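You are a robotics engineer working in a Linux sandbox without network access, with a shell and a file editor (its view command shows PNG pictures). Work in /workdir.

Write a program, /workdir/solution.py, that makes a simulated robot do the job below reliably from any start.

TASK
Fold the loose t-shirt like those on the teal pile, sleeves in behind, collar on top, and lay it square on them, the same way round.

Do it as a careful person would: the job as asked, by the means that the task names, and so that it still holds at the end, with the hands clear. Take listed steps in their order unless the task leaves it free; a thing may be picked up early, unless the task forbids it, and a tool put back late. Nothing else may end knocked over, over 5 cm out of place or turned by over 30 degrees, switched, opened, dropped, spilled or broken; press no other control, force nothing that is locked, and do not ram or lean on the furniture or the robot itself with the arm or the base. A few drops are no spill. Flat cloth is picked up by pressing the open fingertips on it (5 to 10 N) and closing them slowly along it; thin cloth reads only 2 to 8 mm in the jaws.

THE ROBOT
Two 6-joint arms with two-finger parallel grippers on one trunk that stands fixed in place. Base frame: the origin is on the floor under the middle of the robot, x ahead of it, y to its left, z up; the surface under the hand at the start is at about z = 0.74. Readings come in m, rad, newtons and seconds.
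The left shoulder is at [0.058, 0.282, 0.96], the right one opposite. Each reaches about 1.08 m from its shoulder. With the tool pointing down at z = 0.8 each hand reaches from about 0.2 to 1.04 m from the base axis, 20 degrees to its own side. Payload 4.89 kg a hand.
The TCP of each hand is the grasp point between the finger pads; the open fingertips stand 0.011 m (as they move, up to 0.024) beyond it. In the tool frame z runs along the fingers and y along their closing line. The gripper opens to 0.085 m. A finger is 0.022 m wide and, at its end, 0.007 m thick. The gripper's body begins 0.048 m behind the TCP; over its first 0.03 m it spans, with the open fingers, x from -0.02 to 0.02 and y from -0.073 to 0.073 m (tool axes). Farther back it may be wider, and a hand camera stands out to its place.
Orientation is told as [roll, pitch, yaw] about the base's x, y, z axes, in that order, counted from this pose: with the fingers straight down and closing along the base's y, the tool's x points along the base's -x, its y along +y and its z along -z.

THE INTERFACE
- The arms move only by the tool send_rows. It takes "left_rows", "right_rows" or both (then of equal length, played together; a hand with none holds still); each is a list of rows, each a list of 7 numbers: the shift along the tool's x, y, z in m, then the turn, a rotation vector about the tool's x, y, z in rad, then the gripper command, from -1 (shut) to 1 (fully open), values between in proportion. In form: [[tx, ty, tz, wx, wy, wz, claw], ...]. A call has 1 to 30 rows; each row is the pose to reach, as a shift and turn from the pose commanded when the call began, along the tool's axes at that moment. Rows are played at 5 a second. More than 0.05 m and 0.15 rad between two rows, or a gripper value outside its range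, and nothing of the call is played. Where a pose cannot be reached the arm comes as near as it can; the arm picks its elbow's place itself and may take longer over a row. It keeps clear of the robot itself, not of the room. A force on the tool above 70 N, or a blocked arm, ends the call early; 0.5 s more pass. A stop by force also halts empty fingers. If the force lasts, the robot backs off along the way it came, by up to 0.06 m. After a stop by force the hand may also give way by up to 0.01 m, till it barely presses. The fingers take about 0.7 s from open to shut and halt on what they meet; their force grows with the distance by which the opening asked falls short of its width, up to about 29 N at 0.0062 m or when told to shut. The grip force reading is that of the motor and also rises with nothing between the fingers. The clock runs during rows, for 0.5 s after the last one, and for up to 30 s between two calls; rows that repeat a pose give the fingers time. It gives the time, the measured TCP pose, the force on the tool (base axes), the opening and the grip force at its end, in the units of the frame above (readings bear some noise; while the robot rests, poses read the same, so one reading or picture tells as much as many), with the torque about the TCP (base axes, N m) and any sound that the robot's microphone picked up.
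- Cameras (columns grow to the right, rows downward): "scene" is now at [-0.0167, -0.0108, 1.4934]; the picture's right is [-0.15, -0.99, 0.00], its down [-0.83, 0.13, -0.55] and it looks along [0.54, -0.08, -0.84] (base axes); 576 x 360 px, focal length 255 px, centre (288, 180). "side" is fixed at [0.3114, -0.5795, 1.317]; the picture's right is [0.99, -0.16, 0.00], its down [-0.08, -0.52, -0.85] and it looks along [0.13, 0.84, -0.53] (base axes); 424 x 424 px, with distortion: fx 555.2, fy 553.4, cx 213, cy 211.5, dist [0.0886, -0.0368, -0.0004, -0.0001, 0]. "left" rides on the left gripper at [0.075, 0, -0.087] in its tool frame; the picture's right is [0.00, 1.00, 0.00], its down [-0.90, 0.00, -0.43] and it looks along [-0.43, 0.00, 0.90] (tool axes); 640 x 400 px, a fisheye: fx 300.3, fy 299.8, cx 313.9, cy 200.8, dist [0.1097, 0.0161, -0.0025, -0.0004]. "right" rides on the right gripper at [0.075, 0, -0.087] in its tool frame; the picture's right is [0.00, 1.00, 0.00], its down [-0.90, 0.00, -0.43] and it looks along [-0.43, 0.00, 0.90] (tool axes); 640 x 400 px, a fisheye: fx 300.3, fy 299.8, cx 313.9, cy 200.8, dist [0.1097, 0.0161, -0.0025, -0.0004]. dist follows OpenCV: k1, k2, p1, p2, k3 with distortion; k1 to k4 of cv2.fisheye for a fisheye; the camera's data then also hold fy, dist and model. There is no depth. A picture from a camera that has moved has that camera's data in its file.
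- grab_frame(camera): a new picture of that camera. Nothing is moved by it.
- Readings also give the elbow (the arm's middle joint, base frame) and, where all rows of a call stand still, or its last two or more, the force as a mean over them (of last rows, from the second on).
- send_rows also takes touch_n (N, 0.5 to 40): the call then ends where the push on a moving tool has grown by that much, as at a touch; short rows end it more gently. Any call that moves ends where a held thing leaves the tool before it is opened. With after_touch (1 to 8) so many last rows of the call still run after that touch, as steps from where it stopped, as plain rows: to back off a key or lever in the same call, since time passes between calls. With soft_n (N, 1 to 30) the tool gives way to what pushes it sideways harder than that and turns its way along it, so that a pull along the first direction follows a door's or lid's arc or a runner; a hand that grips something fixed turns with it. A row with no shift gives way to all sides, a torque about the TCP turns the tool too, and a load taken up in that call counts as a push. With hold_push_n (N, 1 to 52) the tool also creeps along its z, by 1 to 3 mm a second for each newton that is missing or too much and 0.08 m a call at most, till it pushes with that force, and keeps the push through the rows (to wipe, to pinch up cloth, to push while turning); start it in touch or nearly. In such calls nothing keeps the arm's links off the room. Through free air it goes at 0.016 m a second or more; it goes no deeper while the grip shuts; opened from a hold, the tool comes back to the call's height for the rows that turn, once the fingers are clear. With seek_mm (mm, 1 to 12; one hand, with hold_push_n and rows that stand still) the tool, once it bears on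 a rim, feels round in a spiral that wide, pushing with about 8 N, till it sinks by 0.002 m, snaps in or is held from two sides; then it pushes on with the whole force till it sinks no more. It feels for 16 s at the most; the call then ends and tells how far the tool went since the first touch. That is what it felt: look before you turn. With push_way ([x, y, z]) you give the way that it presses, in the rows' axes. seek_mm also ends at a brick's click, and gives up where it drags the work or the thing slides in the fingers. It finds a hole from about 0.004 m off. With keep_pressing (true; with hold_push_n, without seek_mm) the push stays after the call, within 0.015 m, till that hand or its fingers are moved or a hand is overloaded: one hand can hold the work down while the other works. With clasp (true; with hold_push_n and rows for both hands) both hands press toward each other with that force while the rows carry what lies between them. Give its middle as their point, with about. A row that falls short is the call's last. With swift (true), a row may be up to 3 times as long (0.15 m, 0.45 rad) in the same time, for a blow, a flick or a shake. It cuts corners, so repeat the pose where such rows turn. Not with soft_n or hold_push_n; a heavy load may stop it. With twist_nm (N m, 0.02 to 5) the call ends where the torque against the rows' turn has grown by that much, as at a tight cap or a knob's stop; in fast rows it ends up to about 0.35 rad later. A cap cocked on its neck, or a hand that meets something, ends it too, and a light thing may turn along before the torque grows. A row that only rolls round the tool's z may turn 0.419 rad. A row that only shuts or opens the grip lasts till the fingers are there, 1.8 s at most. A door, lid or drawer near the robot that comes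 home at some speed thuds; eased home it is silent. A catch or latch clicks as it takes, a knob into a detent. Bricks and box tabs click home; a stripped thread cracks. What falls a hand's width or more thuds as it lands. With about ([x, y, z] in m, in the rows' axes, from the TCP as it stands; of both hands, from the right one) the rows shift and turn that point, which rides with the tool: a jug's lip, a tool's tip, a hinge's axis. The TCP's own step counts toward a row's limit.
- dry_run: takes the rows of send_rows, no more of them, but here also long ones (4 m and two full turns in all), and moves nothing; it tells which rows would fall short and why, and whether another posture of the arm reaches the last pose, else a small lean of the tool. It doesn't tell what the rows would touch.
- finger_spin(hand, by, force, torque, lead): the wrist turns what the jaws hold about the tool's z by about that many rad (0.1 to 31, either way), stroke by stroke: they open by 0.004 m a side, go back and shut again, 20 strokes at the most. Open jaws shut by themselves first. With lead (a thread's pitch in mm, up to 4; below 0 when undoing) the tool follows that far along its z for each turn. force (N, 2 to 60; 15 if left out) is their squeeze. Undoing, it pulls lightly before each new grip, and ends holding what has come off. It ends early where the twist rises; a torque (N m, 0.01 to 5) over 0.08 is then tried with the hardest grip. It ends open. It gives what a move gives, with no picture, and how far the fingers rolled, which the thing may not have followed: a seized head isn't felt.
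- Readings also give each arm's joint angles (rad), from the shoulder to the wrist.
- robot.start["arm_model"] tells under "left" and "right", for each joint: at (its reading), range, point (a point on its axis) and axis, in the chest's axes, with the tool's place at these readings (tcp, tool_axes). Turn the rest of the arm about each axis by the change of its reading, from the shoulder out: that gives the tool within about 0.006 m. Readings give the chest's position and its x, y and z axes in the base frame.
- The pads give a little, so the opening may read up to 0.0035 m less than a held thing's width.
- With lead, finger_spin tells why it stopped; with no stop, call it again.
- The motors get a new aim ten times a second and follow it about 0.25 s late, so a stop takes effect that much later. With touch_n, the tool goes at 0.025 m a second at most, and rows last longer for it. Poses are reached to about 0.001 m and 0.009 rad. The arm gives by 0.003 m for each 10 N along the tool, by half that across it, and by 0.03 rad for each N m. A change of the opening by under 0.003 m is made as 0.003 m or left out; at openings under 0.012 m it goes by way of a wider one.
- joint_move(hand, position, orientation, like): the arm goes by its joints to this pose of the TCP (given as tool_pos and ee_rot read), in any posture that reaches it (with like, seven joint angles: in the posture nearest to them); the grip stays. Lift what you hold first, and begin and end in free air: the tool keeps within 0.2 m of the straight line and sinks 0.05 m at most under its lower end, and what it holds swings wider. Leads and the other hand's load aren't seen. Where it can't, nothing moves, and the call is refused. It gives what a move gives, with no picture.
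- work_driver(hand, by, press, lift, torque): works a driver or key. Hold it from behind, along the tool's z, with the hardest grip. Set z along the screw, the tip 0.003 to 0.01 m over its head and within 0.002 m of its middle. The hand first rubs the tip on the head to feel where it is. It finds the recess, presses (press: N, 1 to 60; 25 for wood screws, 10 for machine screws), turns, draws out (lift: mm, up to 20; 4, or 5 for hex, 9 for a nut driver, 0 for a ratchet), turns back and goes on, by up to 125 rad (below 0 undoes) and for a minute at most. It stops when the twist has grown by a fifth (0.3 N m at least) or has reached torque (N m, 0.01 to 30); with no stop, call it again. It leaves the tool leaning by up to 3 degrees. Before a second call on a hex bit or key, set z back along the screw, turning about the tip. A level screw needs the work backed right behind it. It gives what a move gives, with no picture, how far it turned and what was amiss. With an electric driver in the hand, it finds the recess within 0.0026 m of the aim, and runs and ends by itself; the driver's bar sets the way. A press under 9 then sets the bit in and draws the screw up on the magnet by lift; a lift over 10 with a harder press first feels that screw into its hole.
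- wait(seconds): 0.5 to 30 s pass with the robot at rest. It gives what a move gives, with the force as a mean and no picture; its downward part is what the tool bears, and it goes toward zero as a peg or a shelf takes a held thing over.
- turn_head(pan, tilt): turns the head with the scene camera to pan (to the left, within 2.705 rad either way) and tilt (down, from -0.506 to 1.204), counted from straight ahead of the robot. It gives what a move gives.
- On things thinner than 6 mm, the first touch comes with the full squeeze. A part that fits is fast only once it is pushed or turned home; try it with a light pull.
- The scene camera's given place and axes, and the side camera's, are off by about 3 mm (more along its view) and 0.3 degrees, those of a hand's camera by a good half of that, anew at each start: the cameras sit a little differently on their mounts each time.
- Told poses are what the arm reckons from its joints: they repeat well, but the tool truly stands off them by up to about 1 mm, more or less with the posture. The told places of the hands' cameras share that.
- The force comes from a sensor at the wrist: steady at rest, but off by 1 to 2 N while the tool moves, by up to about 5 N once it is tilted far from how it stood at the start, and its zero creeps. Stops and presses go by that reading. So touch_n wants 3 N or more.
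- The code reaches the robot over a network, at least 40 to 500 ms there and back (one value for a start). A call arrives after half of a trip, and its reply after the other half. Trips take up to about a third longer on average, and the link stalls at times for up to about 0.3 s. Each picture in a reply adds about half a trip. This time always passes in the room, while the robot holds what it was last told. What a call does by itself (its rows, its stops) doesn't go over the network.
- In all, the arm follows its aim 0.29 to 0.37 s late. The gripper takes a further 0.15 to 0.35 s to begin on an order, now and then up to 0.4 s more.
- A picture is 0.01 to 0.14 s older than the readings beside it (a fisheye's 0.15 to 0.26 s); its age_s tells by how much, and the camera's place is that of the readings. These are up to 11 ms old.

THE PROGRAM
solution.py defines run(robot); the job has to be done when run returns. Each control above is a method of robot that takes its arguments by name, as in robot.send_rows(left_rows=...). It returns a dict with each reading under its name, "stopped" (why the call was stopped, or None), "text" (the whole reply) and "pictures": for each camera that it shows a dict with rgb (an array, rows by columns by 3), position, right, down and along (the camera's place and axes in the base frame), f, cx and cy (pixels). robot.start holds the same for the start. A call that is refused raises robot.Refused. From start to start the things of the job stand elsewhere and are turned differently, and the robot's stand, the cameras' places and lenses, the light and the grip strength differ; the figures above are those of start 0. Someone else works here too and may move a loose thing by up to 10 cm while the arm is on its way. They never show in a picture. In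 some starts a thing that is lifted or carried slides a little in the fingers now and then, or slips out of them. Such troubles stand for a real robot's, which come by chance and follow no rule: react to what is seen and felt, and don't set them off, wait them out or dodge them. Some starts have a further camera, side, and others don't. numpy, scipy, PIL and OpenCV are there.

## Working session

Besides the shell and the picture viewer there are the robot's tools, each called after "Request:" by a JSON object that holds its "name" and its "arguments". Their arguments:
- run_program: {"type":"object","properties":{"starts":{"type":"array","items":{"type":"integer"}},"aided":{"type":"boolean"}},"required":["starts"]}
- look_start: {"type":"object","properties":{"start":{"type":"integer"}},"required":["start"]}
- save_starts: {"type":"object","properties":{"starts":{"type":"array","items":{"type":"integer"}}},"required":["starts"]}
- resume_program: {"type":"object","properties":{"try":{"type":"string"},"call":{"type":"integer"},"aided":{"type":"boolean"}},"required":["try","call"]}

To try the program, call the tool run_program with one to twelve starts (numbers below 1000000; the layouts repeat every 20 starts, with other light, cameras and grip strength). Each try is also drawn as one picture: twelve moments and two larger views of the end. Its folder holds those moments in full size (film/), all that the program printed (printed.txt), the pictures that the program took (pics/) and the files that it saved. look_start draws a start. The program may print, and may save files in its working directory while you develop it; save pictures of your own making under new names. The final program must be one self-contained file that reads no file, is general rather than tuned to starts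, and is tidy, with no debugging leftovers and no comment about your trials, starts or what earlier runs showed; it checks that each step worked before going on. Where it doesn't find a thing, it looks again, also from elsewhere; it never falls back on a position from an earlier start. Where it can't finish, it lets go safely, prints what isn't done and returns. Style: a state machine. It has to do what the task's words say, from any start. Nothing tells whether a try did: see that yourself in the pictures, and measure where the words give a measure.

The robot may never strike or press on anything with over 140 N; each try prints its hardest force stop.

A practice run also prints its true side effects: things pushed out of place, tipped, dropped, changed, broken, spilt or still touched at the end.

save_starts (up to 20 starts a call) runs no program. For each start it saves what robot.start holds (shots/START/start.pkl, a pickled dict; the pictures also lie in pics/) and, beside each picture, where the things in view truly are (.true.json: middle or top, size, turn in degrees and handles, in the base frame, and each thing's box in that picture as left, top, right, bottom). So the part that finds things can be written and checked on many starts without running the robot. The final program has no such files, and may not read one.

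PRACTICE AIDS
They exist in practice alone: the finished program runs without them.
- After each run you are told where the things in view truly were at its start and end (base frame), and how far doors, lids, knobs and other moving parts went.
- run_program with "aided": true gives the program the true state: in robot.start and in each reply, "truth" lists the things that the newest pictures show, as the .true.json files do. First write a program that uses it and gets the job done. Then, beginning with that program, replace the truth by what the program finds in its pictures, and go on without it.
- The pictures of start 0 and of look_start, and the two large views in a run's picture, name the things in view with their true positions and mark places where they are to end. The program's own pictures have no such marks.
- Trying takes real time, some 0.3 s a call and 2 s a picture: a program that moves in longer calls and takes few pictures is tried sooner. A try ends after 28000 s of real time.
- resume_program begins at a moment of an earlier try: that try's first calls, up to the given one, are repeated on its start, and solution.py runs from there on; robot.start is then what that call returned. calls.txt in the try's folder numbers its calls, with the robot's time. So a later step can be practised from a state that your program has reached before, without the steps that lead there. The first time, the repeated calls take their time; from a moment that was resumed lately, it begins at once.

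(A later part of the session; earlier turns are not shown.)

Request:
{"name": "run_program", "arguments": {"starts": [3,16,17,4,9,10], "aided": true}}

```text
start 3: the program ran to its end; ended at 92 s after 47 calls; force stops 0; side effects: none; picture: runs/009_start3/film.png
truly, at the start (base frame, m): teal t-shirt middle [0.478, 0.013, 0.742], its own corners (two of the hem, then the upper outer ends) [[0.23, 0.154, 0.742], [0.265, -0.177, 0.742], [0.619, -0.226, 0.743], [0.566, 0.276, 0.743]], the middle of its top edge [0.68, 0.034, 0.742], 100% lying open; folded teal t-shirt middle [0.484, -0.442, 0.771], turned -70.0 degrees; folded teal t-shirt middle [0.487, -0.434, 0.75], turned -72.0 degrees
truly, at the end (base frame, m): teal t-shirt middle [0.463, -0.443, 0.794], its own corners (two of the hem, then the upper outer ends) [[0.535, -0.37, 0.787], [0.566, -0.463, 0.787], [0.509, -0.395, 0.801], [0.532, -0.434, 0.787]], the middle of its top edge [0.566, -0.403, 0.783], 30% lying open; folded teal t-shirt middle [0.484, -0.441, 0.771], turned -70.0 degrees; folded teal t-shirt middle [0.487, -0.434, 0.75], turned -72.0 degrees; bead tin middle [0.36, -0.705, 0.749], turned -82.0 degrees
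truly, parts that move: brown mailer left inner wall turns from 90 (shut) to 0 (open) degrees: 0 at the start, 0 to 0 on the way, 0 at the end; brown mailer left wall top turns from 90 (shut) to 0 (open) degrees: 0 at the start, 0 to 0 on the way, 0 at the end; brown mailer left outer wall turns from 90 (shut) to 0 (open) degrees: -0 at the start, -0 to -0 on the way, -0 at the end; brown mailer left back ear turns from 90 (shut) to 0 (open) degrees: 0 at the start, 0 to 0 on the way, 0 at the end; brown mailer left lid wing turns from 90 (shut) to 0 (open) degrees: 0 at the start, 0 to 0 on the way, 0 at the end; brown mailer left front ear turns from 90 (shut) to 0 (open) degrees: -0 at the start, -0 to -0 on the way, -0 at the end
.3 g=0 | [657 -28 766] Fz4 w=32.6 g=0 
pinch      t=45 w=229 | [272 -72 766] Fz7 w=4.8 g=8 | [658 -27 766] Fz7 w=4.5 g=12 
side_fold  t=50 w=287 | [273 -91 768] Fz2 w=4.8 g=8 | [661 -46 769] Fz4 w=3.8 g=10 
side_fold  t=51 w=295 | [272 -91 768] Fz-0 w=19.5 g=0 | [661 -46 768] Fz1 w=19.8 g=0 
side_fold  t=53 w=301 | [273 -93 904] Fz-0 w=19.5 g=0 | [662 -49 903] Fz-0 w=19.8 g=0 
survey     t=56 w=303 | [ 460  139 1049] Fz-0 w=85.1 g=0 | [ 482  -59 1049] Fz-0 w=85.1 g=0 
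survey strip area 0.0752 whole True
strip 0.44363188437365436 0.1709446751035119
TRUTH strip own [[6, 26, 2], [7, -40, 2], [346, 52, 5], [350, -66, 1]] neck [434, 4, 2] hull [[8, 94], [7, -83], [428, -86], [427, 89]] top 0.763 {'lies_open': 0.51}
run        t=58 w=308 | [442  89 964] Fz-0 w=85.1 g=0 | [461 -62 964] Fz0 w=85.1 g=0 
   dry: left hand would fall short: row 7 (row 7: the arm would meet the other arm; short by 0.02 m and 0.0 rad; another posture of the arm reaches the last p
leans 0.8 0.0 0.2
pinch      t=60 w=312 | [442  88 776] Fz1 w=45.1 g=0 | [462 -62 776] Fz1 w=45.1 g=0 
pinch      t=62 w=323 | [442  88 768] Fz3 w=45.1 g=0 | [462 -61 766] Fz8 w=45.4 g=1 
pinch      t=70 w=409 | [442  88 768] Fz7 w=6.4 g=14 | [462 -62 768] Fz7 w=7.7 g=14 
run        t=74 w=435 | [ 437   91 1051] Fz-1 w=6.4 g=13 | [ 460  -65 1050] Fz-0 w=7.0 g=12 
TRUTH hang own [[200, 36, 100], [192, -46, 100], [223, 33, 143], [195, -23, 133]] neck [229, 10, 87] hull [[173, 85], [162, -84], [258, -73], [265, 85]] top 1.051 {'lies_open': 0.1}
run        t=79 w=469 | [ 587 -319 1047] Fz-2 w=5.1 g=35 | [ 653 -466 1052] Fz-0 w=6.7 g=12 
TRUTH over own [[266, 40, 100], [258, -49, 101], [282, 35, 146], [257, -15, 131]] neck [295, 14, 93] hull [[241, 90], [225, -85], [316, -78], [343, 81]] top 1.051 {'lies_open': 0.1}
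run        t=84 w=500 | [ 357 -402  819] Fz2 w=4.8 g=35 | [ 410 -553  820] Fz1 w=6.7 g=13 
TRUTH laid own [[187, 50, 48], [183, -47, 47], [153, 35, 61], [162, -9, 47]] neck [205, 9, 43] hull [[8, 91], [6, -85], [194, -99], [188, 114]] top 0.82 {'lies_open': 0.29}
run        t=85 w=514 | [ 356 -402  818] Fz0 w=27.5 g=0 | [ 411 -553  820] Fz0 w=28.2 g=0 
run        t=88 w=523 | [ 413 -303 1034] Fz-0 w=28.2 g=0 | [ 524 -591 1034] Fz1 w=28.2 g=0 
run        t=92 w=526 | [ 501  199 1034] Fz0 w=85.1 g=0 | [ 551 -442 1032] Fz1 w=85.1 g=0 
TRUTH end own [[187, 50, 47], [184, -48, 47], [154, 36, 61], [162, -9, 47]] neck [205, 9, 43] hull [[-8, 87], [-5, -84], [196, -98], [189, 113]] top 0.815 {'lies_open': 0.3}

start 16: the program ran to its end; ended at 82 s after 46 calls; force stops 0; side effects: none; picture: runs/009_start16/film.png
truly, at the start (base frame, m): teal t-shirt middle [0.545, 0.063, 0.742], its own corners (two of the hem, then the upper outer ends) [[0.305, 0.217, 0.742], [0.323, -0.116, 0.742], [0.674, -0.182, 0.743], [0.646, 0.322, 0.743]], the middle of its top edge [0.748, 0.075, 0.742], 100% lying open; folded teal t-shirt middle [0.516, -0.314, 0.771], turned -105.0 degrees; folded teal t-shirt middle [0.523, -0.31, 0.75], turned -107.0 degrees
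truly, at the end (base frame, m): teal t-shirt middle [0.492, -0.305, 0.794], its own corners (two of the hem, then the upper outer ends) [[0.595, -0.298, 0.789], [0.571, -0.372, 0.796], [0.558, -0.294, 0.796], [0.545, -0.355, 0.798]], the middle of its top edge [0.598, -0.33, 0.786], 29% lying open; folded teal t-shirt middle [0.515, -0.314, 0.771], turned -105.0 degrees; folded teal t-shirt middle [0.522, -0.31, 0.75], turned -107.0 degrees
truly, parts that move: brown mailer left inner wall turns from 90 (shut) to 0 (open) degrees: 0 at the start, 0 to 0 on the way, 0 at the end; brown mailer left wall top turns from 90 (shut) to 0 (open) degrees: 0 at the start, 0 to 0 on the way, 0 at the end
76 {'lies_open': 0.77}
pinch      t=33 w=137 | [341 -11 776] Fz0 w=32.8 g=0 | [725  17 776] Fz-0 w=33.3 g=0 
pinch      t=35 w=144 | [341 -11 765] Fz9 w=33.3 g=1 | [724  18 765] Fz8 w=33.6 g=0 
pinch      t=38 w=179 | [341 -11 766] Fz8 w=3.9 g=26 | [725  18 766] Fz7 w=3.9 g=26 
side_fold  t=44 w=247 | [340 -23 770] Fz3 w=3.9 g=26 | [727   5 769] Fz2 w=3.6 g=26 
side_fold  t=45 w=263 | [340 -23 770] Fz1 w=19.6 g=0 | [726   5 768] Fz2 w=20.4 g=0 
side_fold  t=47 w=269 | [342 -33 905] Fz0 w=19.9 g=0 | [727  -4 903] Fz-1 w=20.4 g=0 
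survey     t=50 w=272 | [ 536  192 1050] Fz0 w=85.1 g=0 | [ 553   -9 1050] Fz-1 w=85.1 g=0 
survey strip area 0.0741 whole True
strip 0.44346620203100706 0.170136454219928
TRUTH strip own [[5, 37, 2], [1, -22, 1], [340, 52, 5], [346, -73, 1]] neck [432, 5, 2] hull [[4, 89], [3, -83], [423, -83], [428, 84]] top 0.76 {'lies_open': 0.5}
run        t=53 w=277 | [520 140 964] Fz0 w=85.1 g=0 | [529  -8 964] Fz-1 w=85.1 g=0 
leans 0.8 0.2 0.1
pinch      t=55 w=280 | [521 141 776] Fz0 w=60.5 g=0 | [530  -8 777] Fz-0 w=60.5 g=0 
pinch      t=57 w=289 | [521 142 763] Fz5 w=60.5 g=0 | [530  -9 763] Fz7 w=60.8 g=2 
pinch      t=61 w=324 | [521 142 769] Fz7 w=7.3 g=20 | [530  -8 769] Fz6 w=7.3 g=18 
run        t=64 w=346 | [ 517  143 1050] Fz-0 w=6.7 g=20 | [ 530   -9 1051] Fz-1 w=7.3 g=17 
TRUTH hang own [[200, 31, 102], [196, -37, 101], [223, 31, 150], [206, -40, 144]] neck [238, 7, 94] hull [[181, 83], [167, -77], [252, -86], [261, 85]] top 1.053 {'lies_open': 0.1}
run        t=69 w=377 | [ 669 -276 1046] Fz1 w=6.7 g=19 | [ 643 -428 1052] Fz-1 w=7.3 g=17 
TRUTH over own [[265, 32, 105], [256, -39, 102], [281, 32, 152], [265, -35, 143]] neck [297, 13, 100] hull [[225, -85], [313, -80], [321, 98], [258, 92]] top 1.052 {'lies_open': 0.1}
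run        t=74 w=415 | [ 430 -210  819] Fz2 w=6.7 g=18 | [ 389 -358  819] Fz0 w=7.3 g=17 
TRUTH laid own [[187, 35, 51], [182, -43, 58], [149, 30, 57], [152, -33, 58]] neck [198, 6, 50] hull [[3, -86], [189, -89], [187, 103], [5, 93]] top 0.823 {'lies_open': 0.26}
run        t=76 w=427 | [ 430 -210  818] Fz1 w=28.0 g=0 | [ 388 -358  820] Fz-0 w=28.0 g=0 
run        t=79 w=437 | [ 538 -162 1033] Fz0 w=28.0 g=0 | [ 463 -458 1034] Fz-1 w=28.0 g=0 
run        t=82 w=439 | [ 501  201 1036] Fz0 w=85.1 g=0 | [ 583 -314 1031] Fz-2 w=85.1 g=0 
TRUTH end own [[187, 36, 49], [183, -42, 56], [150, 30, 56], [153, -32, 58]] neck [198, 6, 46] hull [[-15, -84], [191, -87], [187, 103], [-16, 88]] top 0.822 {'lies_open': 0.29}

start 17: the program crashed; ended at 109 s after 46 calls; force stops 0; side effects: none; picture: runs/009_start17/film.png
truly, at the start (base frame, m): teal t-shirt middle [0.526, 0.066, 0.742], its own corners (two of the hem, then the upper outer ends) [[0.291, 0.228, 0.742], [0.298, -0.105, 0.742], [0.646, -0.184, 0.743], [0.636, 0.321, 0.743]], the middle of its top edge [0.729, 0.07, 0.742], 100% lying open; folded teal t-shirt middle [0.364, -0.437, 0.771], turned -119.0 degrees; folded teal t-shirt middle [0.372, -0.434, 0.75], turned -122.0 degrees
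truly, at the end (base frame, m): teal t-shirt middle [0.343, -0.424, 0.796], its own corners (two of the hem, then the upper outer ends) [[0.443, -0.431, 0.786], [0.402, -0.495, 0.792], [0.406, -0.396, 0.802], [0.381, -0.446, 0.787]], the middle of its top edge [0.44, -0.486, 0.783], 27% lying open; folded teal t-shirt middle [0.363, -0.437, 0.771], turned -119.0 degrees; folded teal t-shirt middle [0.371, -0.434, 0.75], turned -122.0 degrees
truly, parts that move: brown mailer left inner wall turns from 90 (shut) to 0 (open) degrees: 0 at the start, 0 to 0 on the way, 0 at the end
7] Fz-2 w=6.8 g=9 | [ 463 -569 1054] Fz-1 w=7.7 g=10 
TRUTH over own [[276, 45, 100], [270, -21, 106], [294, 56, 170], [247, 0, 146]] neck [296, 13, 94] hull [[244, -66], [314, -69], [348, 77], [237, 82]] top 1.054 {'lies_open': 0.1}
run        t=105 w=548 | [ 311 -330  819] Fz3 w=6.8 g=10 | [ 246 -447  817] Fz3 w=7.7 g=10 
TRUTH laid own [[180, 43, 46], [174, -32, 53], [129, 56, 62], [133, 1, 47]] neck [204, -5, 43] hull [[2, -82], [201, -94], [196, 91], [6, 85]] top 0.817 {'lies_open': 0.27}
run        t=107 w=566 | [ 310 -330  818] Fz2 w=27.3 g=0 | [ 246 -447  817] Fz2 w=27.9 g=0 
run        t=109 w=573 | [ 308 -328  853] Fz-0 w=27.5 g=0 | [ 242 -447  849] Fz-0 w=27.5 g=0 
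   !! time: 108.6 / left_tool_pos: [0.3076, -0.3278, 0.8531] / left_ee_rot: [-0.309, -0.195, -2.045] / left_ft_force: [0.2, 0.0, -0.4] / left_wrist_torque: [-0.01, 0.04, -0.02] / left_grip_width: 0.0275 / left_grip_force: 0.1 / left_joint angles: [0.983, 0.899, 0.0, 1.0, 1.714, 1.255, -1.124] / left_elbow: [0.2389, 0.1391, 1.2239] / right_tool_pos: [0.2418, -0.4469, 0.8494] / right_ee_rot: [0.306, -0.196, 1.03] / right_ft_force: [-0.4, 0.0, -0.1] / right_wrist_torque: [0.01, 0.01, 0.0] / right_grip_width: 0.0275 / right_grip_force: 0.2 / right_joint angles: [-1.018, -0.541, 0.0, 2.686, 1.785, 1.545, -2.082] / right_elbow: [-0.0489, -0.2299, 1.3239] / right hand out of reach, approached as far as the arm can: row 2 (row 2: the arm would meet the robot's body; short by 0.003 m and 0.0 rad) / left joints allow a turn about the tool's z of: [1.92, -1.745] / right joints allow a turn about the tool's z of: [0.0, -0.873] / chest position: [0.0002, 0.0001, 0.9599] / chest axes: [[1.0, 0.0, 0.0], [0.0, 1.0, 0.0], [0.0, 0.0, 1.0]] / head pan, tilt: [0.04, 0.974]
Traceback (most recent call last):
  File "solution.py", line 359, in run
    b.move([pair(e, 0.005, lat, H + 0.05, (an, an), out), pair(e, 0.06, lat, 0.2, (an, an), out), pair(e, 0.1, 0.15, 0.27, (0.2, 0), out)], step=0.03)
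    ~~~~~~^^^^^^^^^^^^^^^^^^^^^^^^^^^^^^^^^^^^^^^^^^^^^^^^^^^^^^^^^^^^^^^^^^^^^^^^^^^^^^^^^^^^^^^^^^^^^^^^^^^^^^^^^^^^^^^^^^^^^^^^^^^^^^^^^^^^^^^^^^^^
  File "solution.py", line 237, in move
    raise Trouble(stopped or "an arm fell short of its goal")
<run_path>.Trouble: an arm fell short of its goal

start 4: the program crashed; ended at 97 s after 46 calls; force stops 0; side effects: none; picture: runs/009_start4/film.png
truly, at the start (base frame, m): teal t-shirt middle [0.477, 0.009, 0.742], its own corners (two of the hem, then the upper outer ends) [[0.213, 0.118, 0.742], [0.29, -0.206, 0.742], [0.647, -0.209, 0.743], [0.53, 0.281, 0.743]], the middle of its top edge [0.674, 0.056, 0.742], 100% lying open; folded teal t-shirt middle [0.385, -0.423, 0.771], turned -79.0 degrees
truly, at the end (base frame, m): teal t-shirt middle [0.354, -0.428, 0.793], its own corners (two of the hem, then the upper outer ends) [[0.43, -0.386, 0.801], [0.461, -0.463, 0.786], [0.385, -0.371, 0.802], [0.418, -0.444, 0.787]], the middle of its top edge [0.466, -0.407, 0.783], 28% lying open; folded teal t-shirt middle [0.384, -0.423, 0.771], turned -79.0 degrees; folded teal t-shirt middle [0.389, -0.416, 0.75], turned -82.0 degrees
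truly, parts that move: brown mailer left inner wall turns from 90 (shut) to 0 (open) degrees: 0 at the start, 0 to 0 on the way, 0 at the end; brown mailer left front ear turns from 90 (shut) to 0 (open) degrees: -0 at the start, -0 to -0 on the way, -0 at the end
54]] neck [298, 6, 103] hull [[254, 90], [243, -83], [325, -65], [332, 80]] top 1.053 {'lies_open': 0.1}
run        t=94 w=444 | [ 276 -375  818] Fz2 w=7.1 g=13 | [ 302 -506  818] Fz3 w=6.8 g=20 
TRUTH laid own [[164, 28, 61], [180, -54, 47], [122, 51, 62], [142, -26, 47]] neck [196, 0, 44] hull [[4, 88], [2, -79], [192, -83], [191, 89]] top 0.822 {'lies_open': 0.26}
run        t=96 w=463 | [ 275 -375  818] Fz2 w=27.9 g=0 | [ 301 -506  818] Fz1 w=27.5 g=0 
run        t=97 w=473 | [ 274 -376  839] Fz-0 w=27.9 g=0 | [ 298 -509  849] Fz-1 w=27.5 g=0 
   !! time: 97.3 / left_tool_pos: [0.2738, -0.3758, 0.839] / left_ee_rot: [-0.306, -0.195, -1.351] / left_ft_force: [1.1, 0.7, -0.3] / left_wrist_torque: [-0.1, 0.16, -0.01] / left_grip_width: 0.0279 / left_grip_force: 0.0 / left_joint angles: [1.042, 0.871, 0.0, 1.169, 2.131, 1.222, -0.323] / left_elbow: [0.218, 0.1359, 1.234] / left hand out of reach, approached as far as the arm can: row 2 (row 2: the arm would meet the other arm; short by 0.015 m and 0.0 rad) / right_tool_pos: [0.2976, -0.5088, 0.8492] / right_ee_rot: [0.311, -0.202, 1.733] / right_ft_force: [0.6, 0.0, -1.0] / right_wrist_torque: [0.02, 0.13, 0.0] / right_grip_width: 0.0275 / right_grip_force: 0.0 / right_joint angles: [-0.771, -0.148, 0.0, 2.485, 1.99, 1.703, -2.513] / right_elbow: [0.02, -0.3709, 1.3801] / right hand out of reach, approached as far as the arm can: row 2 (row 2: the arm would meet the other arm; short by 0.003 m and 0.0 rad) / left joints allow a turn about the tool's z of: [0.0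, -0.349] / right joints allow a turn about the tool's z of: [0.0, -0.524] / chest position: [-0.0, 0.0002, 0.96] / chest axes: [[1.0, 0.0, 0.0], [0.0, 1.0, -0.0001], [0.0, 0.0001, 1.0]] / head pan, tilt: [0.262, 1.066]
Traceback (most recent call last):
  File "solution.py", line 359, in run
    b.move([pair(e, 0.005, lat, H + 0.05, (an, an), out), pair(e, 0.06, lat, 0.2, (an, an), out), pair(e, 0.1, 0.15, 0.27, (0.2, 0), out)], step=0.03)
    ~~~~~~^^^^^^^^^^^^^^^^^^^^^^^^^^^^^^^^^^^^^^^^^^^^^^^^^^^^^^^^^^^^^^^^^^^^^^^^^^^^^^^^^^^^^^^^^^^^^^^^^^^^^^^^^^^^^^^^^^^^^^^^^^^^^^^^^^^^^^^^^^^^
  File "solution.py", line 237, in move
    raise Trouble(stopped or "an arm fell short of its goal")
<run_path>.Trouble: an arm fell short of its goal

start 9: the program ran to its end; ended at 105 s after 46 calls; force stops 0; side effects: none; picture: runs/009_start9/film.png
truly, at the start (base frame, m): teal t-shirt middle [0.511, -0.014, 0.742], its own corners (two of the hem, then the upper outer ends) [[0.264, 0.128, 0.742], [0.298, -0.203, 0.742], [0.651, -0.254, 0.743], [0.6, 0.248, 0.743]], the middle of its top edge [0.713, 0.006, 0.742], 100% lying open; folded teal t-shirt middle [0.51, -0.387, 0.771], turned -112.0 degrees; folded teal t-shirt middle [0.518, -0.384, 0.75], turned -115.0 degrees
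truly, at the end (base frame, m): teal t-shirt middle [0.489, -0.379, 0.795], its own corners (two of the hem, then the upper outer ends) [[0.598, -0.36, 0.79], [0.557, -0.454, 0.792], [0.554, -0.35, 0.804], [0.537, -0.402, 0.794]], the middle of its top edge [0.589, -0.425, 0.783], 30% lying open; folded teal t-shirt middle [0.51, -0.387, 0.771], turned -112.0 degrees; folded teal t-shirt middle [0.518, -0.384, 0.75], turned -115.0 degrees
truly, parts that move: brown mailer left inner wall turns from 90 (shut) to 0 (open) degrees: 0 at the start, 0 to 0 on the way, 0 at the end
8}
pinch      t=40 w=161 | [ 308 -103  777] Fz0 w=32.6 g=0 | [691 -56 777] Fz0 w=32.6 g=0 
pinch      t=42 w=169 | [ 308 -103  765] Fz7 w=32.6 g=0 | [692 -56 765] Fz8 w=32.6 g=0 
pinch      t=50 w=233 | [ 308 -103  766] Fz7 w=3.7 g=35 | [692 -56 766] Fz7 w=4.4 g=8 
side_fold  t=55 w=271 | [ 310 -121  770] Fz4 w=3.7 g=36 | [694 -76 767] Fz2 w=4.4 g=7 
side_fold  t=56 w=282 | [ 308 -121  768] Fz1 w=19.7 g=0 | [694 -76 767] Fz0 w=20.1 g=0 
side_fold  t=58 w=288 | [ 311 -123  905] Fz-0 w=19.7 g=0 | [695 -79 904] Fz0 w=20.1 g=0 
survey     t=62 w=291 | [ 496  109 1048] Fz-0 w=85.3 g=0 | [ 520  -88 1049] Fz-0 w=85.3 g=0 
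survey strip area 0.0787 whole True
strip 0.44280802998702873 0.18152546360180954
TRUTH strip own [[8, 53, 2], [8, -28, 1], [348, 52, 5], [348, -52, 1]] neck [433, -6, 2] hull [[7, 89], [10, -96], [433, -84], [420, 91]] top 0.763 {'lies_open': 0.53}
run        t=64 w=296 | [482  66 964] Fz0 w=85.3 g=0 | [495 -82 964] Fz0 w=85.3 g=0 
leans 0.8 0.2 0.1
pinch      t=66 w=299 | [482  67 776] Fz0 w=60.5 g=0 | [497 -83 776] Fz1 w=60.5 g=0 
pinch      t=68 w=310 | [482  67 763] Fz3 w=60.5 g=1 | [497 -83 766] Fz1 w=60.5 g=0 
pinch      t=83 w=432 | [482  66 768] Fz7 w=6.8 g=11 | [496 -83 769] Fz7 w=7.5 g=18 
run        t=86 w=455 | [ 477   68 1050] Fz-1 w=6.1 g=10 | [ 495  -85 1051] Fz-1 w=7.5 g=17 
TRUTH hang own [[200, 56, 100], [206, -34, 103], [218, 53, 160], [201, -13, 139]] neck [232, -2, 90] hull [[175, -73], [244, -85], [275, 77], [173, 87]] top 1.053 {'lies_open': 0.1}
run        t=92 w=487 | [ 668 -368 1048] Fz-1 w=6.1 g=10 | [ 622 -514 1053] Fz-0 w=7.5 g=17 
TRUTH over own [[259, 57, 101], [262, -36, 104], [277, 56, 163], [253, -2, 140]] neck [283, 4, 94] hull [[231, -77], [300, -80], [335, 73], [235, 91]] top 1.054 {'lies_open': 0.1}
run        t=97 w=521 | [ 436 -274  818] Fz0 w=6.1 g=10 | [ 378 -416  817] Fz1 w=7.5 g=17 
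TRUTH laid own [[185, 59, 50], [183, -44, 53], [141, 50, 64], [145, -4, 54]] neck [202, -6, 43] hull [[5, -95], [203, -93], [172, 116], [5, 92]] top 0.819 {'lies_open': 0.29}
run        t=98 w=534 | [ 436 -274  817] Fz-0 w=27.9 g=0 | [ 379 -416  817] Fz0 w=28.6 g=0 
run        t=101 w=545 | [ 550 -239 1034] Fz-0 w=27.9 g=0 | [ 440 -523 1033] Fz-0 w=28.6 g=0 
run        t=104 w=547 | [ 500  200 1034] Fz-0 w=85.3 g=0 | [ 576 -387 1033] Fz1 w=85.3 g=0 
TRUTH end own [[186, 58, 50], [183, -45, 52], [141, 51, 64], [145, -4, 54]] neck [202, -6, 43] hull [[-10, -93], [203, -94], [179, 109], [-6, 90]] top 0.816 {'lies_open': 0.3}

start 10: the program crashed; ended at 113 s after 46 calls; force stops 0; side effects: class shirt is still touched; picture: runs/009_start10/film.png
truly, at the start (base frame, m): teal t-shirt middle [0.512, 0.068, 0.742], its own corners (two of the hem, then the upper outer ends) [[0.244, 0.163, 0.742], [0.338, -0.157, 0.742], [0.688, -0.142, 0.741], [0.552, 0.343, 0.742]], the middle of its top edge [0.706, 0.124, 0.742], 100% lying open; folded teal t-shirt middle [0.392, -0.406, 0.771], turned -54.0 degrees; folded teal t-shirt middle [0.393, -0.398, 0.75], turned -57.0 degrees
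truly, at the end (base frame, m): teal t-shirt middle [0.362, -0.425, 0.794], its own corners (two of the hem, then the upper outer ends) [[0.417, -0.36, 0.791], [0.45, -0.42, 0.794], [0.367, -0.36, 0.795], [0.409, -0.404, 0.786]], the middle of its top edge [0.457, -0.355, 0.783], 28% lying open; folded teal t-shirt middle [0.391, -0.406, 0.771], turned -54.0 degrees; folded teal t-shirt middle [0.393, -0.398, 0.75], turned -57.0 degrees; bead tin middle [0.36, -0.705, 0.749], turned -82.0 degrees; brown mailer left inner wall middle [0.355, -0.811, 0.741], turned to 0.0 degrees (shut 90.0, open 0.0); brown mailer left front ear middle [0.271, -0.891, 0.741], turned to -0.0 degrees (shut 90.0, open 0.0)
truly, parts that move: brown mailer left inner wall turns from 90 (shut) to 0 (open) degrees: 0 at the start, 0 to 0 on the way, 0 at the end; brown mailer left wall top turns from 90 (shut) to 0 (open) degrees: 0 at the start, 0 to 0 on the way, 0 at the end; brown mailer left outer wall turns from 90 (shut) to 0 (open) degrees: -0 at the start, -0 to -0 on the way, -0 at the end; brown mailer left back ear turns from 90 (shut) to 0 (open) degrees: 0 at the start, 0 to 0 on the way, 0 at the end; brown mailer left lid wing turns from 90 (shut) to 0 (open) degrees: 0 at the start, 0 to 0 on the way, 0 at the end; brown mailer left front ear turns from 90 (shut) to 0 (open) degrees: -0 at the start, -0 to -0 on the way, -0 at the end
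.0 g=22 | [ 556 -378 1053] Fz0 w=7.8 g=24 
TRUTH over own [[265, 20, 120], [272, -34, 119], [283, 60, 190], [252, -3, 154]] neck [298, 19, 106] hull [[259, 88], [233, -65], [318, -67], [340, 80]] top 1.062 {'lies_open': 0.1}
run        t=109 w=604 | [ 270 -404  818] Fz4 w=7.0 g=22 | [ 356 -524  818] Fz2 w=7.0 g=23 
TRUTH laid own [[160, 22, 51], [152, -46, 55], [120, 52, 55], [129, -8, 46]] neck [196, 3, 43] hull [[2, 82], [5, -84], [191, -87], [189, 93]] top 0.828 {'lies_open': 0.25}
run        t=111 w=626 | [ 268 -404  817] Fz2 w=28.1 g=0 | [ 356 -524  818] Fz2 w=28.5 g=0 
run        t=112 w=635 | [ 268 -405  832] Fz-1 w=28.1 g=0 | [ 354 -526  835] Fz0 w=28.5 g=0 
   !! time: 112.5 / left_tool_pos: [0.2677, -0.4047, 0.8316] / left_ee_rot: [-0.304, -0.199, -0.909] / left_ft_force: [-0.4, -1.4, -1.1] / left_wrist_torque: [0.13, 0.0, -0.03] / left_grip_width: 0.0281 / left_grip_force: 0.1 / left_joint angles: [1.091, 0.895, 0.0, 1.19, 2.335, 1.307, 0.183] / left_elbow: [0.2071, 0.1229, 1.2259] / left hand out of reach, approached as far as the arm can: row 1 (row 1: the arm would meet the other arm; short by 0.003 m and 0.0 rad) / right_tool_pos: [0.3541, -0.5258, 0.8346] / right_ee_rot: [0.302, -0.195, 2.169] / right_ft_force: [0.0, -0.1, 0.5] / right_wrist_torque: [0.01, -0.02, -0.03] / right_grip_width: 0.0285 / right_grip_force: 0.0 / right_joint angles: [-0.613, 0.035, 0.0, 2.388, 2.133, 1.785, -2.78] / right_elbow: [0.076, -0.4228, 1.3849] / left joints allow a turn about the tool's z of: [3.142, 0.0] / right joints allow a turn about the tool's z of: [5.76, -0.175] / chest position: [-0.0001, 0.0001, 0.9599] / chest axes: [[1.0, 0.0, 0.0001], [0.0, 1.0, -0.0001], [-0.0001, 0.0001, 1.0]] / head pan, tilt: [0.178, 1.004]
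Traceback (most recent call last):
  File "solution.py", line 359, in run
    b.move([pair(e, 0.005, lat, H + 0.05, (an, an), out), pair(e, 0.06, lat, 0.2, (an, an), out), pair(e, 0.1, 0.15, 0.27, (0.2, 0), out)], step=0.03)
    ~~~~~~^^^^^^^^^^^^^^^^^^^^^^^^^^^^^^^^^^^^^^^^^^^^^^^^^^^^^^^^^^^^^^^^^^^^^^^^^^^^^^^^^^^^^^^^^^^^^^^^^^^^^^^^^^^^^^^^^^^^^^^^^^^^^^^^^^^^^^^^^^^^
  File "solution.py", line 237, in move
    raise Trouble(stopped or "an arm fell short of its goal")
<run_path>.Trouble: an arm fell short of its goal
```

```bash
cd /workdir; ls; ls dev runs; cat dev/p_see.py
```

```text
dev
pics
runs
shots
solution.py
start0
dev:
cam.py
e1.py
e2.py
e3.py
e4.py
e5.py
e6.py
lib.py
mont.py
p_dev.py
p_move.py
p_see.py
t1.py
t2.py

runs:
002_start1
003_start0
004_start0
004_start18
005_start0
006_start16
006_start3
007_start17
008_start17
009_start10
009_start16
009_start17
009_start3
009_start4
009_start9
import numpy as np
import cv2
from scipy import ndimage, optimize
from scipy.spatial import cKDTree
from scipy.spatial.transform import Rotation

HANDS = ("left", "right")
SIDE = {"left": 1, "right": -1}
TABLE = 0.74
CELL = 0.002
GRID_X = np.arange(0.10, 1.06, CELL)
GRID_Y = np.arange(-0.72, 0.70, CELL)
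GRID = np.stack(np.meshgrid(GRID_X, GRID_Y, indexing="ij"), -1)


class Frame:
    """A frame on the table: 'along' runs from hem to collar, 'across' to the left."""

    def __init__(self, origin, yaw):
        self.origin, self.yaw = np.asarray(origin, float), float(yaw)
        self.u = np.array([np.cos(yaw), np.sin(yaw)])
        self.v = np.array([-np.sin(yaw), np.cos(yaw)])

    def at(self, along, across):
        return self.origin + along * self.u + across * self.v

    def world(self, local):
        return self.origin + np.asarray(local) @ np.array([self.u, self.v])

    def local(self, points):
        return (np.asarray(points) - self.origin) @ np.array([self.u, self.v]).T

    def moved(self, along, across, turn=0.0):
        return Frame(self.at(along, across), self.yaw + turn)


def project(pic, points):
    """Pixel positions of base-frame points; far outside the picture if behind it."""
    d = np.asarray(points, float) - pic["position"]
    depth = d @ pic["along"]
    front = depth > 0.01
    depth = np.maximum(depth, 0.01)
    a, b = d @ pic["right"] / depth, d @ pic["down"] / depth
    if pic.get("model") == "fisheye":
        r = np.maximum(np.hypot(a, b), 1e-9)
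        t = np.arctan(r)
        scale = t * (1 + sum(k * t ** (2 * i + 2) for i, k in enumerate(pic["dist"]))) / r
        a, b = a * scale, b * scale
    pixels = np.stack([pic["f"] * a + pic["cx"], pic.get("fy", pic["f"]) * b + pic["cy"]], -1)
    return np.where(front[..., None], pixels, -1e4).astype(np.float32)


def resample(pic, image, xy, z):
    uv = project(pic, np.concatenate([xy, np.full(xy.shape[:-1] + (1,), z)], -1))
    return cv2.remap(image.astype(np.float32), uv[..., 0], uv[..., 1], cv2.INTER_LINEAR)


def tealness(pic):
    """Above zero on teal cloth, below zero elsewhere."""
    rgb = cv2.GaussianBlur(pic["rgb"].astype(np.float32), (0, 0), 0.8)
    r, g, b = np.moveaxis(rgb, -1, 0)
    pale = (np.abs(g - r) < 0.15 * g) & (b > 0.7 * g) & (g > 70)
    white = np.median(rgb[pale] / g[pale][:, None], 0) if pale.sum() > 500 else np.array([1.06, 1.0, 0.9])
    r, b = r / white[0], b / white[2]
    return np.minimum((g - r) / (g + r + 12) - 0.11, 1.2 - b / (g + 2))


def free_view(pic, pose):
    """The pixels of a picture that the camera's own gripper does not cover."""
    free = np.zeros(pic["rgb"].shape[:2], np.uint8)
    free[3:-3, 3:-3] = 1
    if pose is not None:
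        position, rotation = pose
        section = [(x * w, y * h, z) for z, w, h in ((0.026, 0.013, 0.056), (-0.03, 0.024, 0.08), (-0.07, 0.03, 0.08))
                   for x in (-1, 1) for y in np.linspace(-1, 1, 7)]
        hull = cv2.convexHull(project(pic, position + rotation.apply(section)).astype(np.int32))
        cv2.fillConvexPoly(free, hull, 0)
    return free


class TopView:
    """Pictures merged into one map of the cloth, as seen from above at height z."""

    def __init__(self, shots, z):
        total, weight = np.zeros(GRID.shape[:2]), np.zeros(GRID.shape[:2])
        for pic, pose in shots:
            distance = np.hypot(np.linalg.norm(GRID - pic["position"][:2], axis=-1), pic["position"][2] - z)
            w = (resample(pic, free_view(pic, pose), GRID, z) > 0.99) / distance ** 8
            total += w * np.clip(resample(pic, tealness(pic), GRID, z), -0.1, 0.1)
            weight += w
        self.known = weight > 0
        cloth = ndimage.binary_opening(total > 0, iterations=2)
        self.cloth = ndimage.binary_fill_holes(cloth)

    def pieces(self):
        """Masks of the separate pieces of cloth, the largest first; touching ones are split."""
        depth = ndimage.distance_transform_edt(self.cloth) * CELL
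        cores, count = ndimage.label(depth > 0.028)
        if not count:
            return []
        _, nearest = ndimage.distance_transform_edt(cores == 0, return_indices=True)
        owner = cores[tuple(nearest)] * self.cloth
        found = []
        for k in range(1, count + 1):
            parts, _ = ndimage.label(owner == k)
            found.append(parts == parts[cores == k][0])
        return sorted((m for m in found if m.sum() * CELL ** 2 > 0.012), key=lambda m: -m.sum())

    def outline(self, mask):
        """The points of a piece's border that were really seen to be its edge."""
        border = mask & ~ndimage.binary_erosion(self.cloth)
        return GRID[border & ndimage.binary_erosion(self.known, iterations=2)]

    def whole(self, mask):
        return not (ndimage.binary_dilation(mask, iterations=2) & ~self.known).any()


def mirror_frame(mask, outline):
    """The frame on a flat t-shirt's mirror axis with its origin on the hem, and the mean mismatch."""
    centre, tree = GRID[mask].mean(0), cKDTree(outline)

    def mismatch(p):
        frame = Frame(centre, p[0]).moved(0, p[1])
        return np.minimum(tree.query(frame.world(frame.local(outline[::4]) * [1, -1]))[0], 0.03).mean()

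    first = min(np.radians(np.arange(-90, 90, 3)), key=lambda yaw: mismatch([yaw, 0]))
    best = optimize.minimize(mismatch, [first, 0], method="Nelder-Mead",
                             options={"initial_simplex": [[first, 0], [first + 0.03, 0], [first, 0.005]], "xatol": 3e-4})
    frame = Frame(centre, best.x[0]).moved(0, best.x[1])
    points = frame.local(outline)
    if points[np.argmax(np.abs(points[:, 1])), 0] < 0:
        frame, points = frame.moved(0, 0, np.pi), -points
    hem = points[(points[:, 0] < 0) & (np.abs(points[:, 1]) < 0.1), 0]
    return frame.moved(np.median(hem), 0), best.fun


def box_of(mask, outline, yaw):
    """The rectangle through a piece's two long sides, near a given yaw: frame in its middle, length, width."""
    frame = Frame(GRID[mask].mean(0), yaw)
    for _ in range(3):
        points = frame.local(outline)
        low, high = points[:, 0].min(), points[:, 0].max()
        middle = np.abs(points[:, 0] - (low + high) / 2) < 0.33 * (high - low)
        sides = [np.polyfit(*points[middle & (sign * points[:, 1] > 0)].T, 1) for sign in (1, -1)]
        slope, offset = np.mean(sides, 0)
        frame = frame.moved(0, offset, np.arctan(slope))
    along = frame.local(outline)[:, 0]
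    low, high = np.percentile(along, [1, 99.5])
    return frame.moved((low + high) / 2, 0), high - low, sides[0][1] - sides[1][1]


def collar_yaw(mask):
    """The direction of the side of a folded shirt's bounding box that has the neck's notch."""
    points = GRID[mask]
    centre, _, angle = cv2.minAreaRect(points.astype(np.float32))

    def notch(yaw):
        along, across = Frame(centre, yaw).local(points).T
        reach = [along[(across > a) & (across < b)].max(initial=0)
                 for a, b in ((-0.07, -0.03), (-0.012, 0.012), (0.03, 0.07))]
        return min(reach[0], reach[2]) - reach[1]

    yaw = max(np.radians(angle + 90 * np.arange(4)), key=notch)
    return np.arctan2(np.sin(yaw), np.cos(yaw))


def register(model, frame, outline):
    """Shifts and turns a frame till the model points, given in it, lie on an outline."""
    tree = cKDTree(outline)
    for scale in (0.02, 0.004):
        fit = optimize.least_squares(lambda p: tree.query(frame.moved(*p).world(model))[0], np.zeros(3),
                                     loss="cauchy", f_scale=scale, diff_step=None, x_scale=[0.01, 0.01, 0.05])
        frame = frame.moved(*fit.x)
    return frame, tree.query(frame.world(model))[0]
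```

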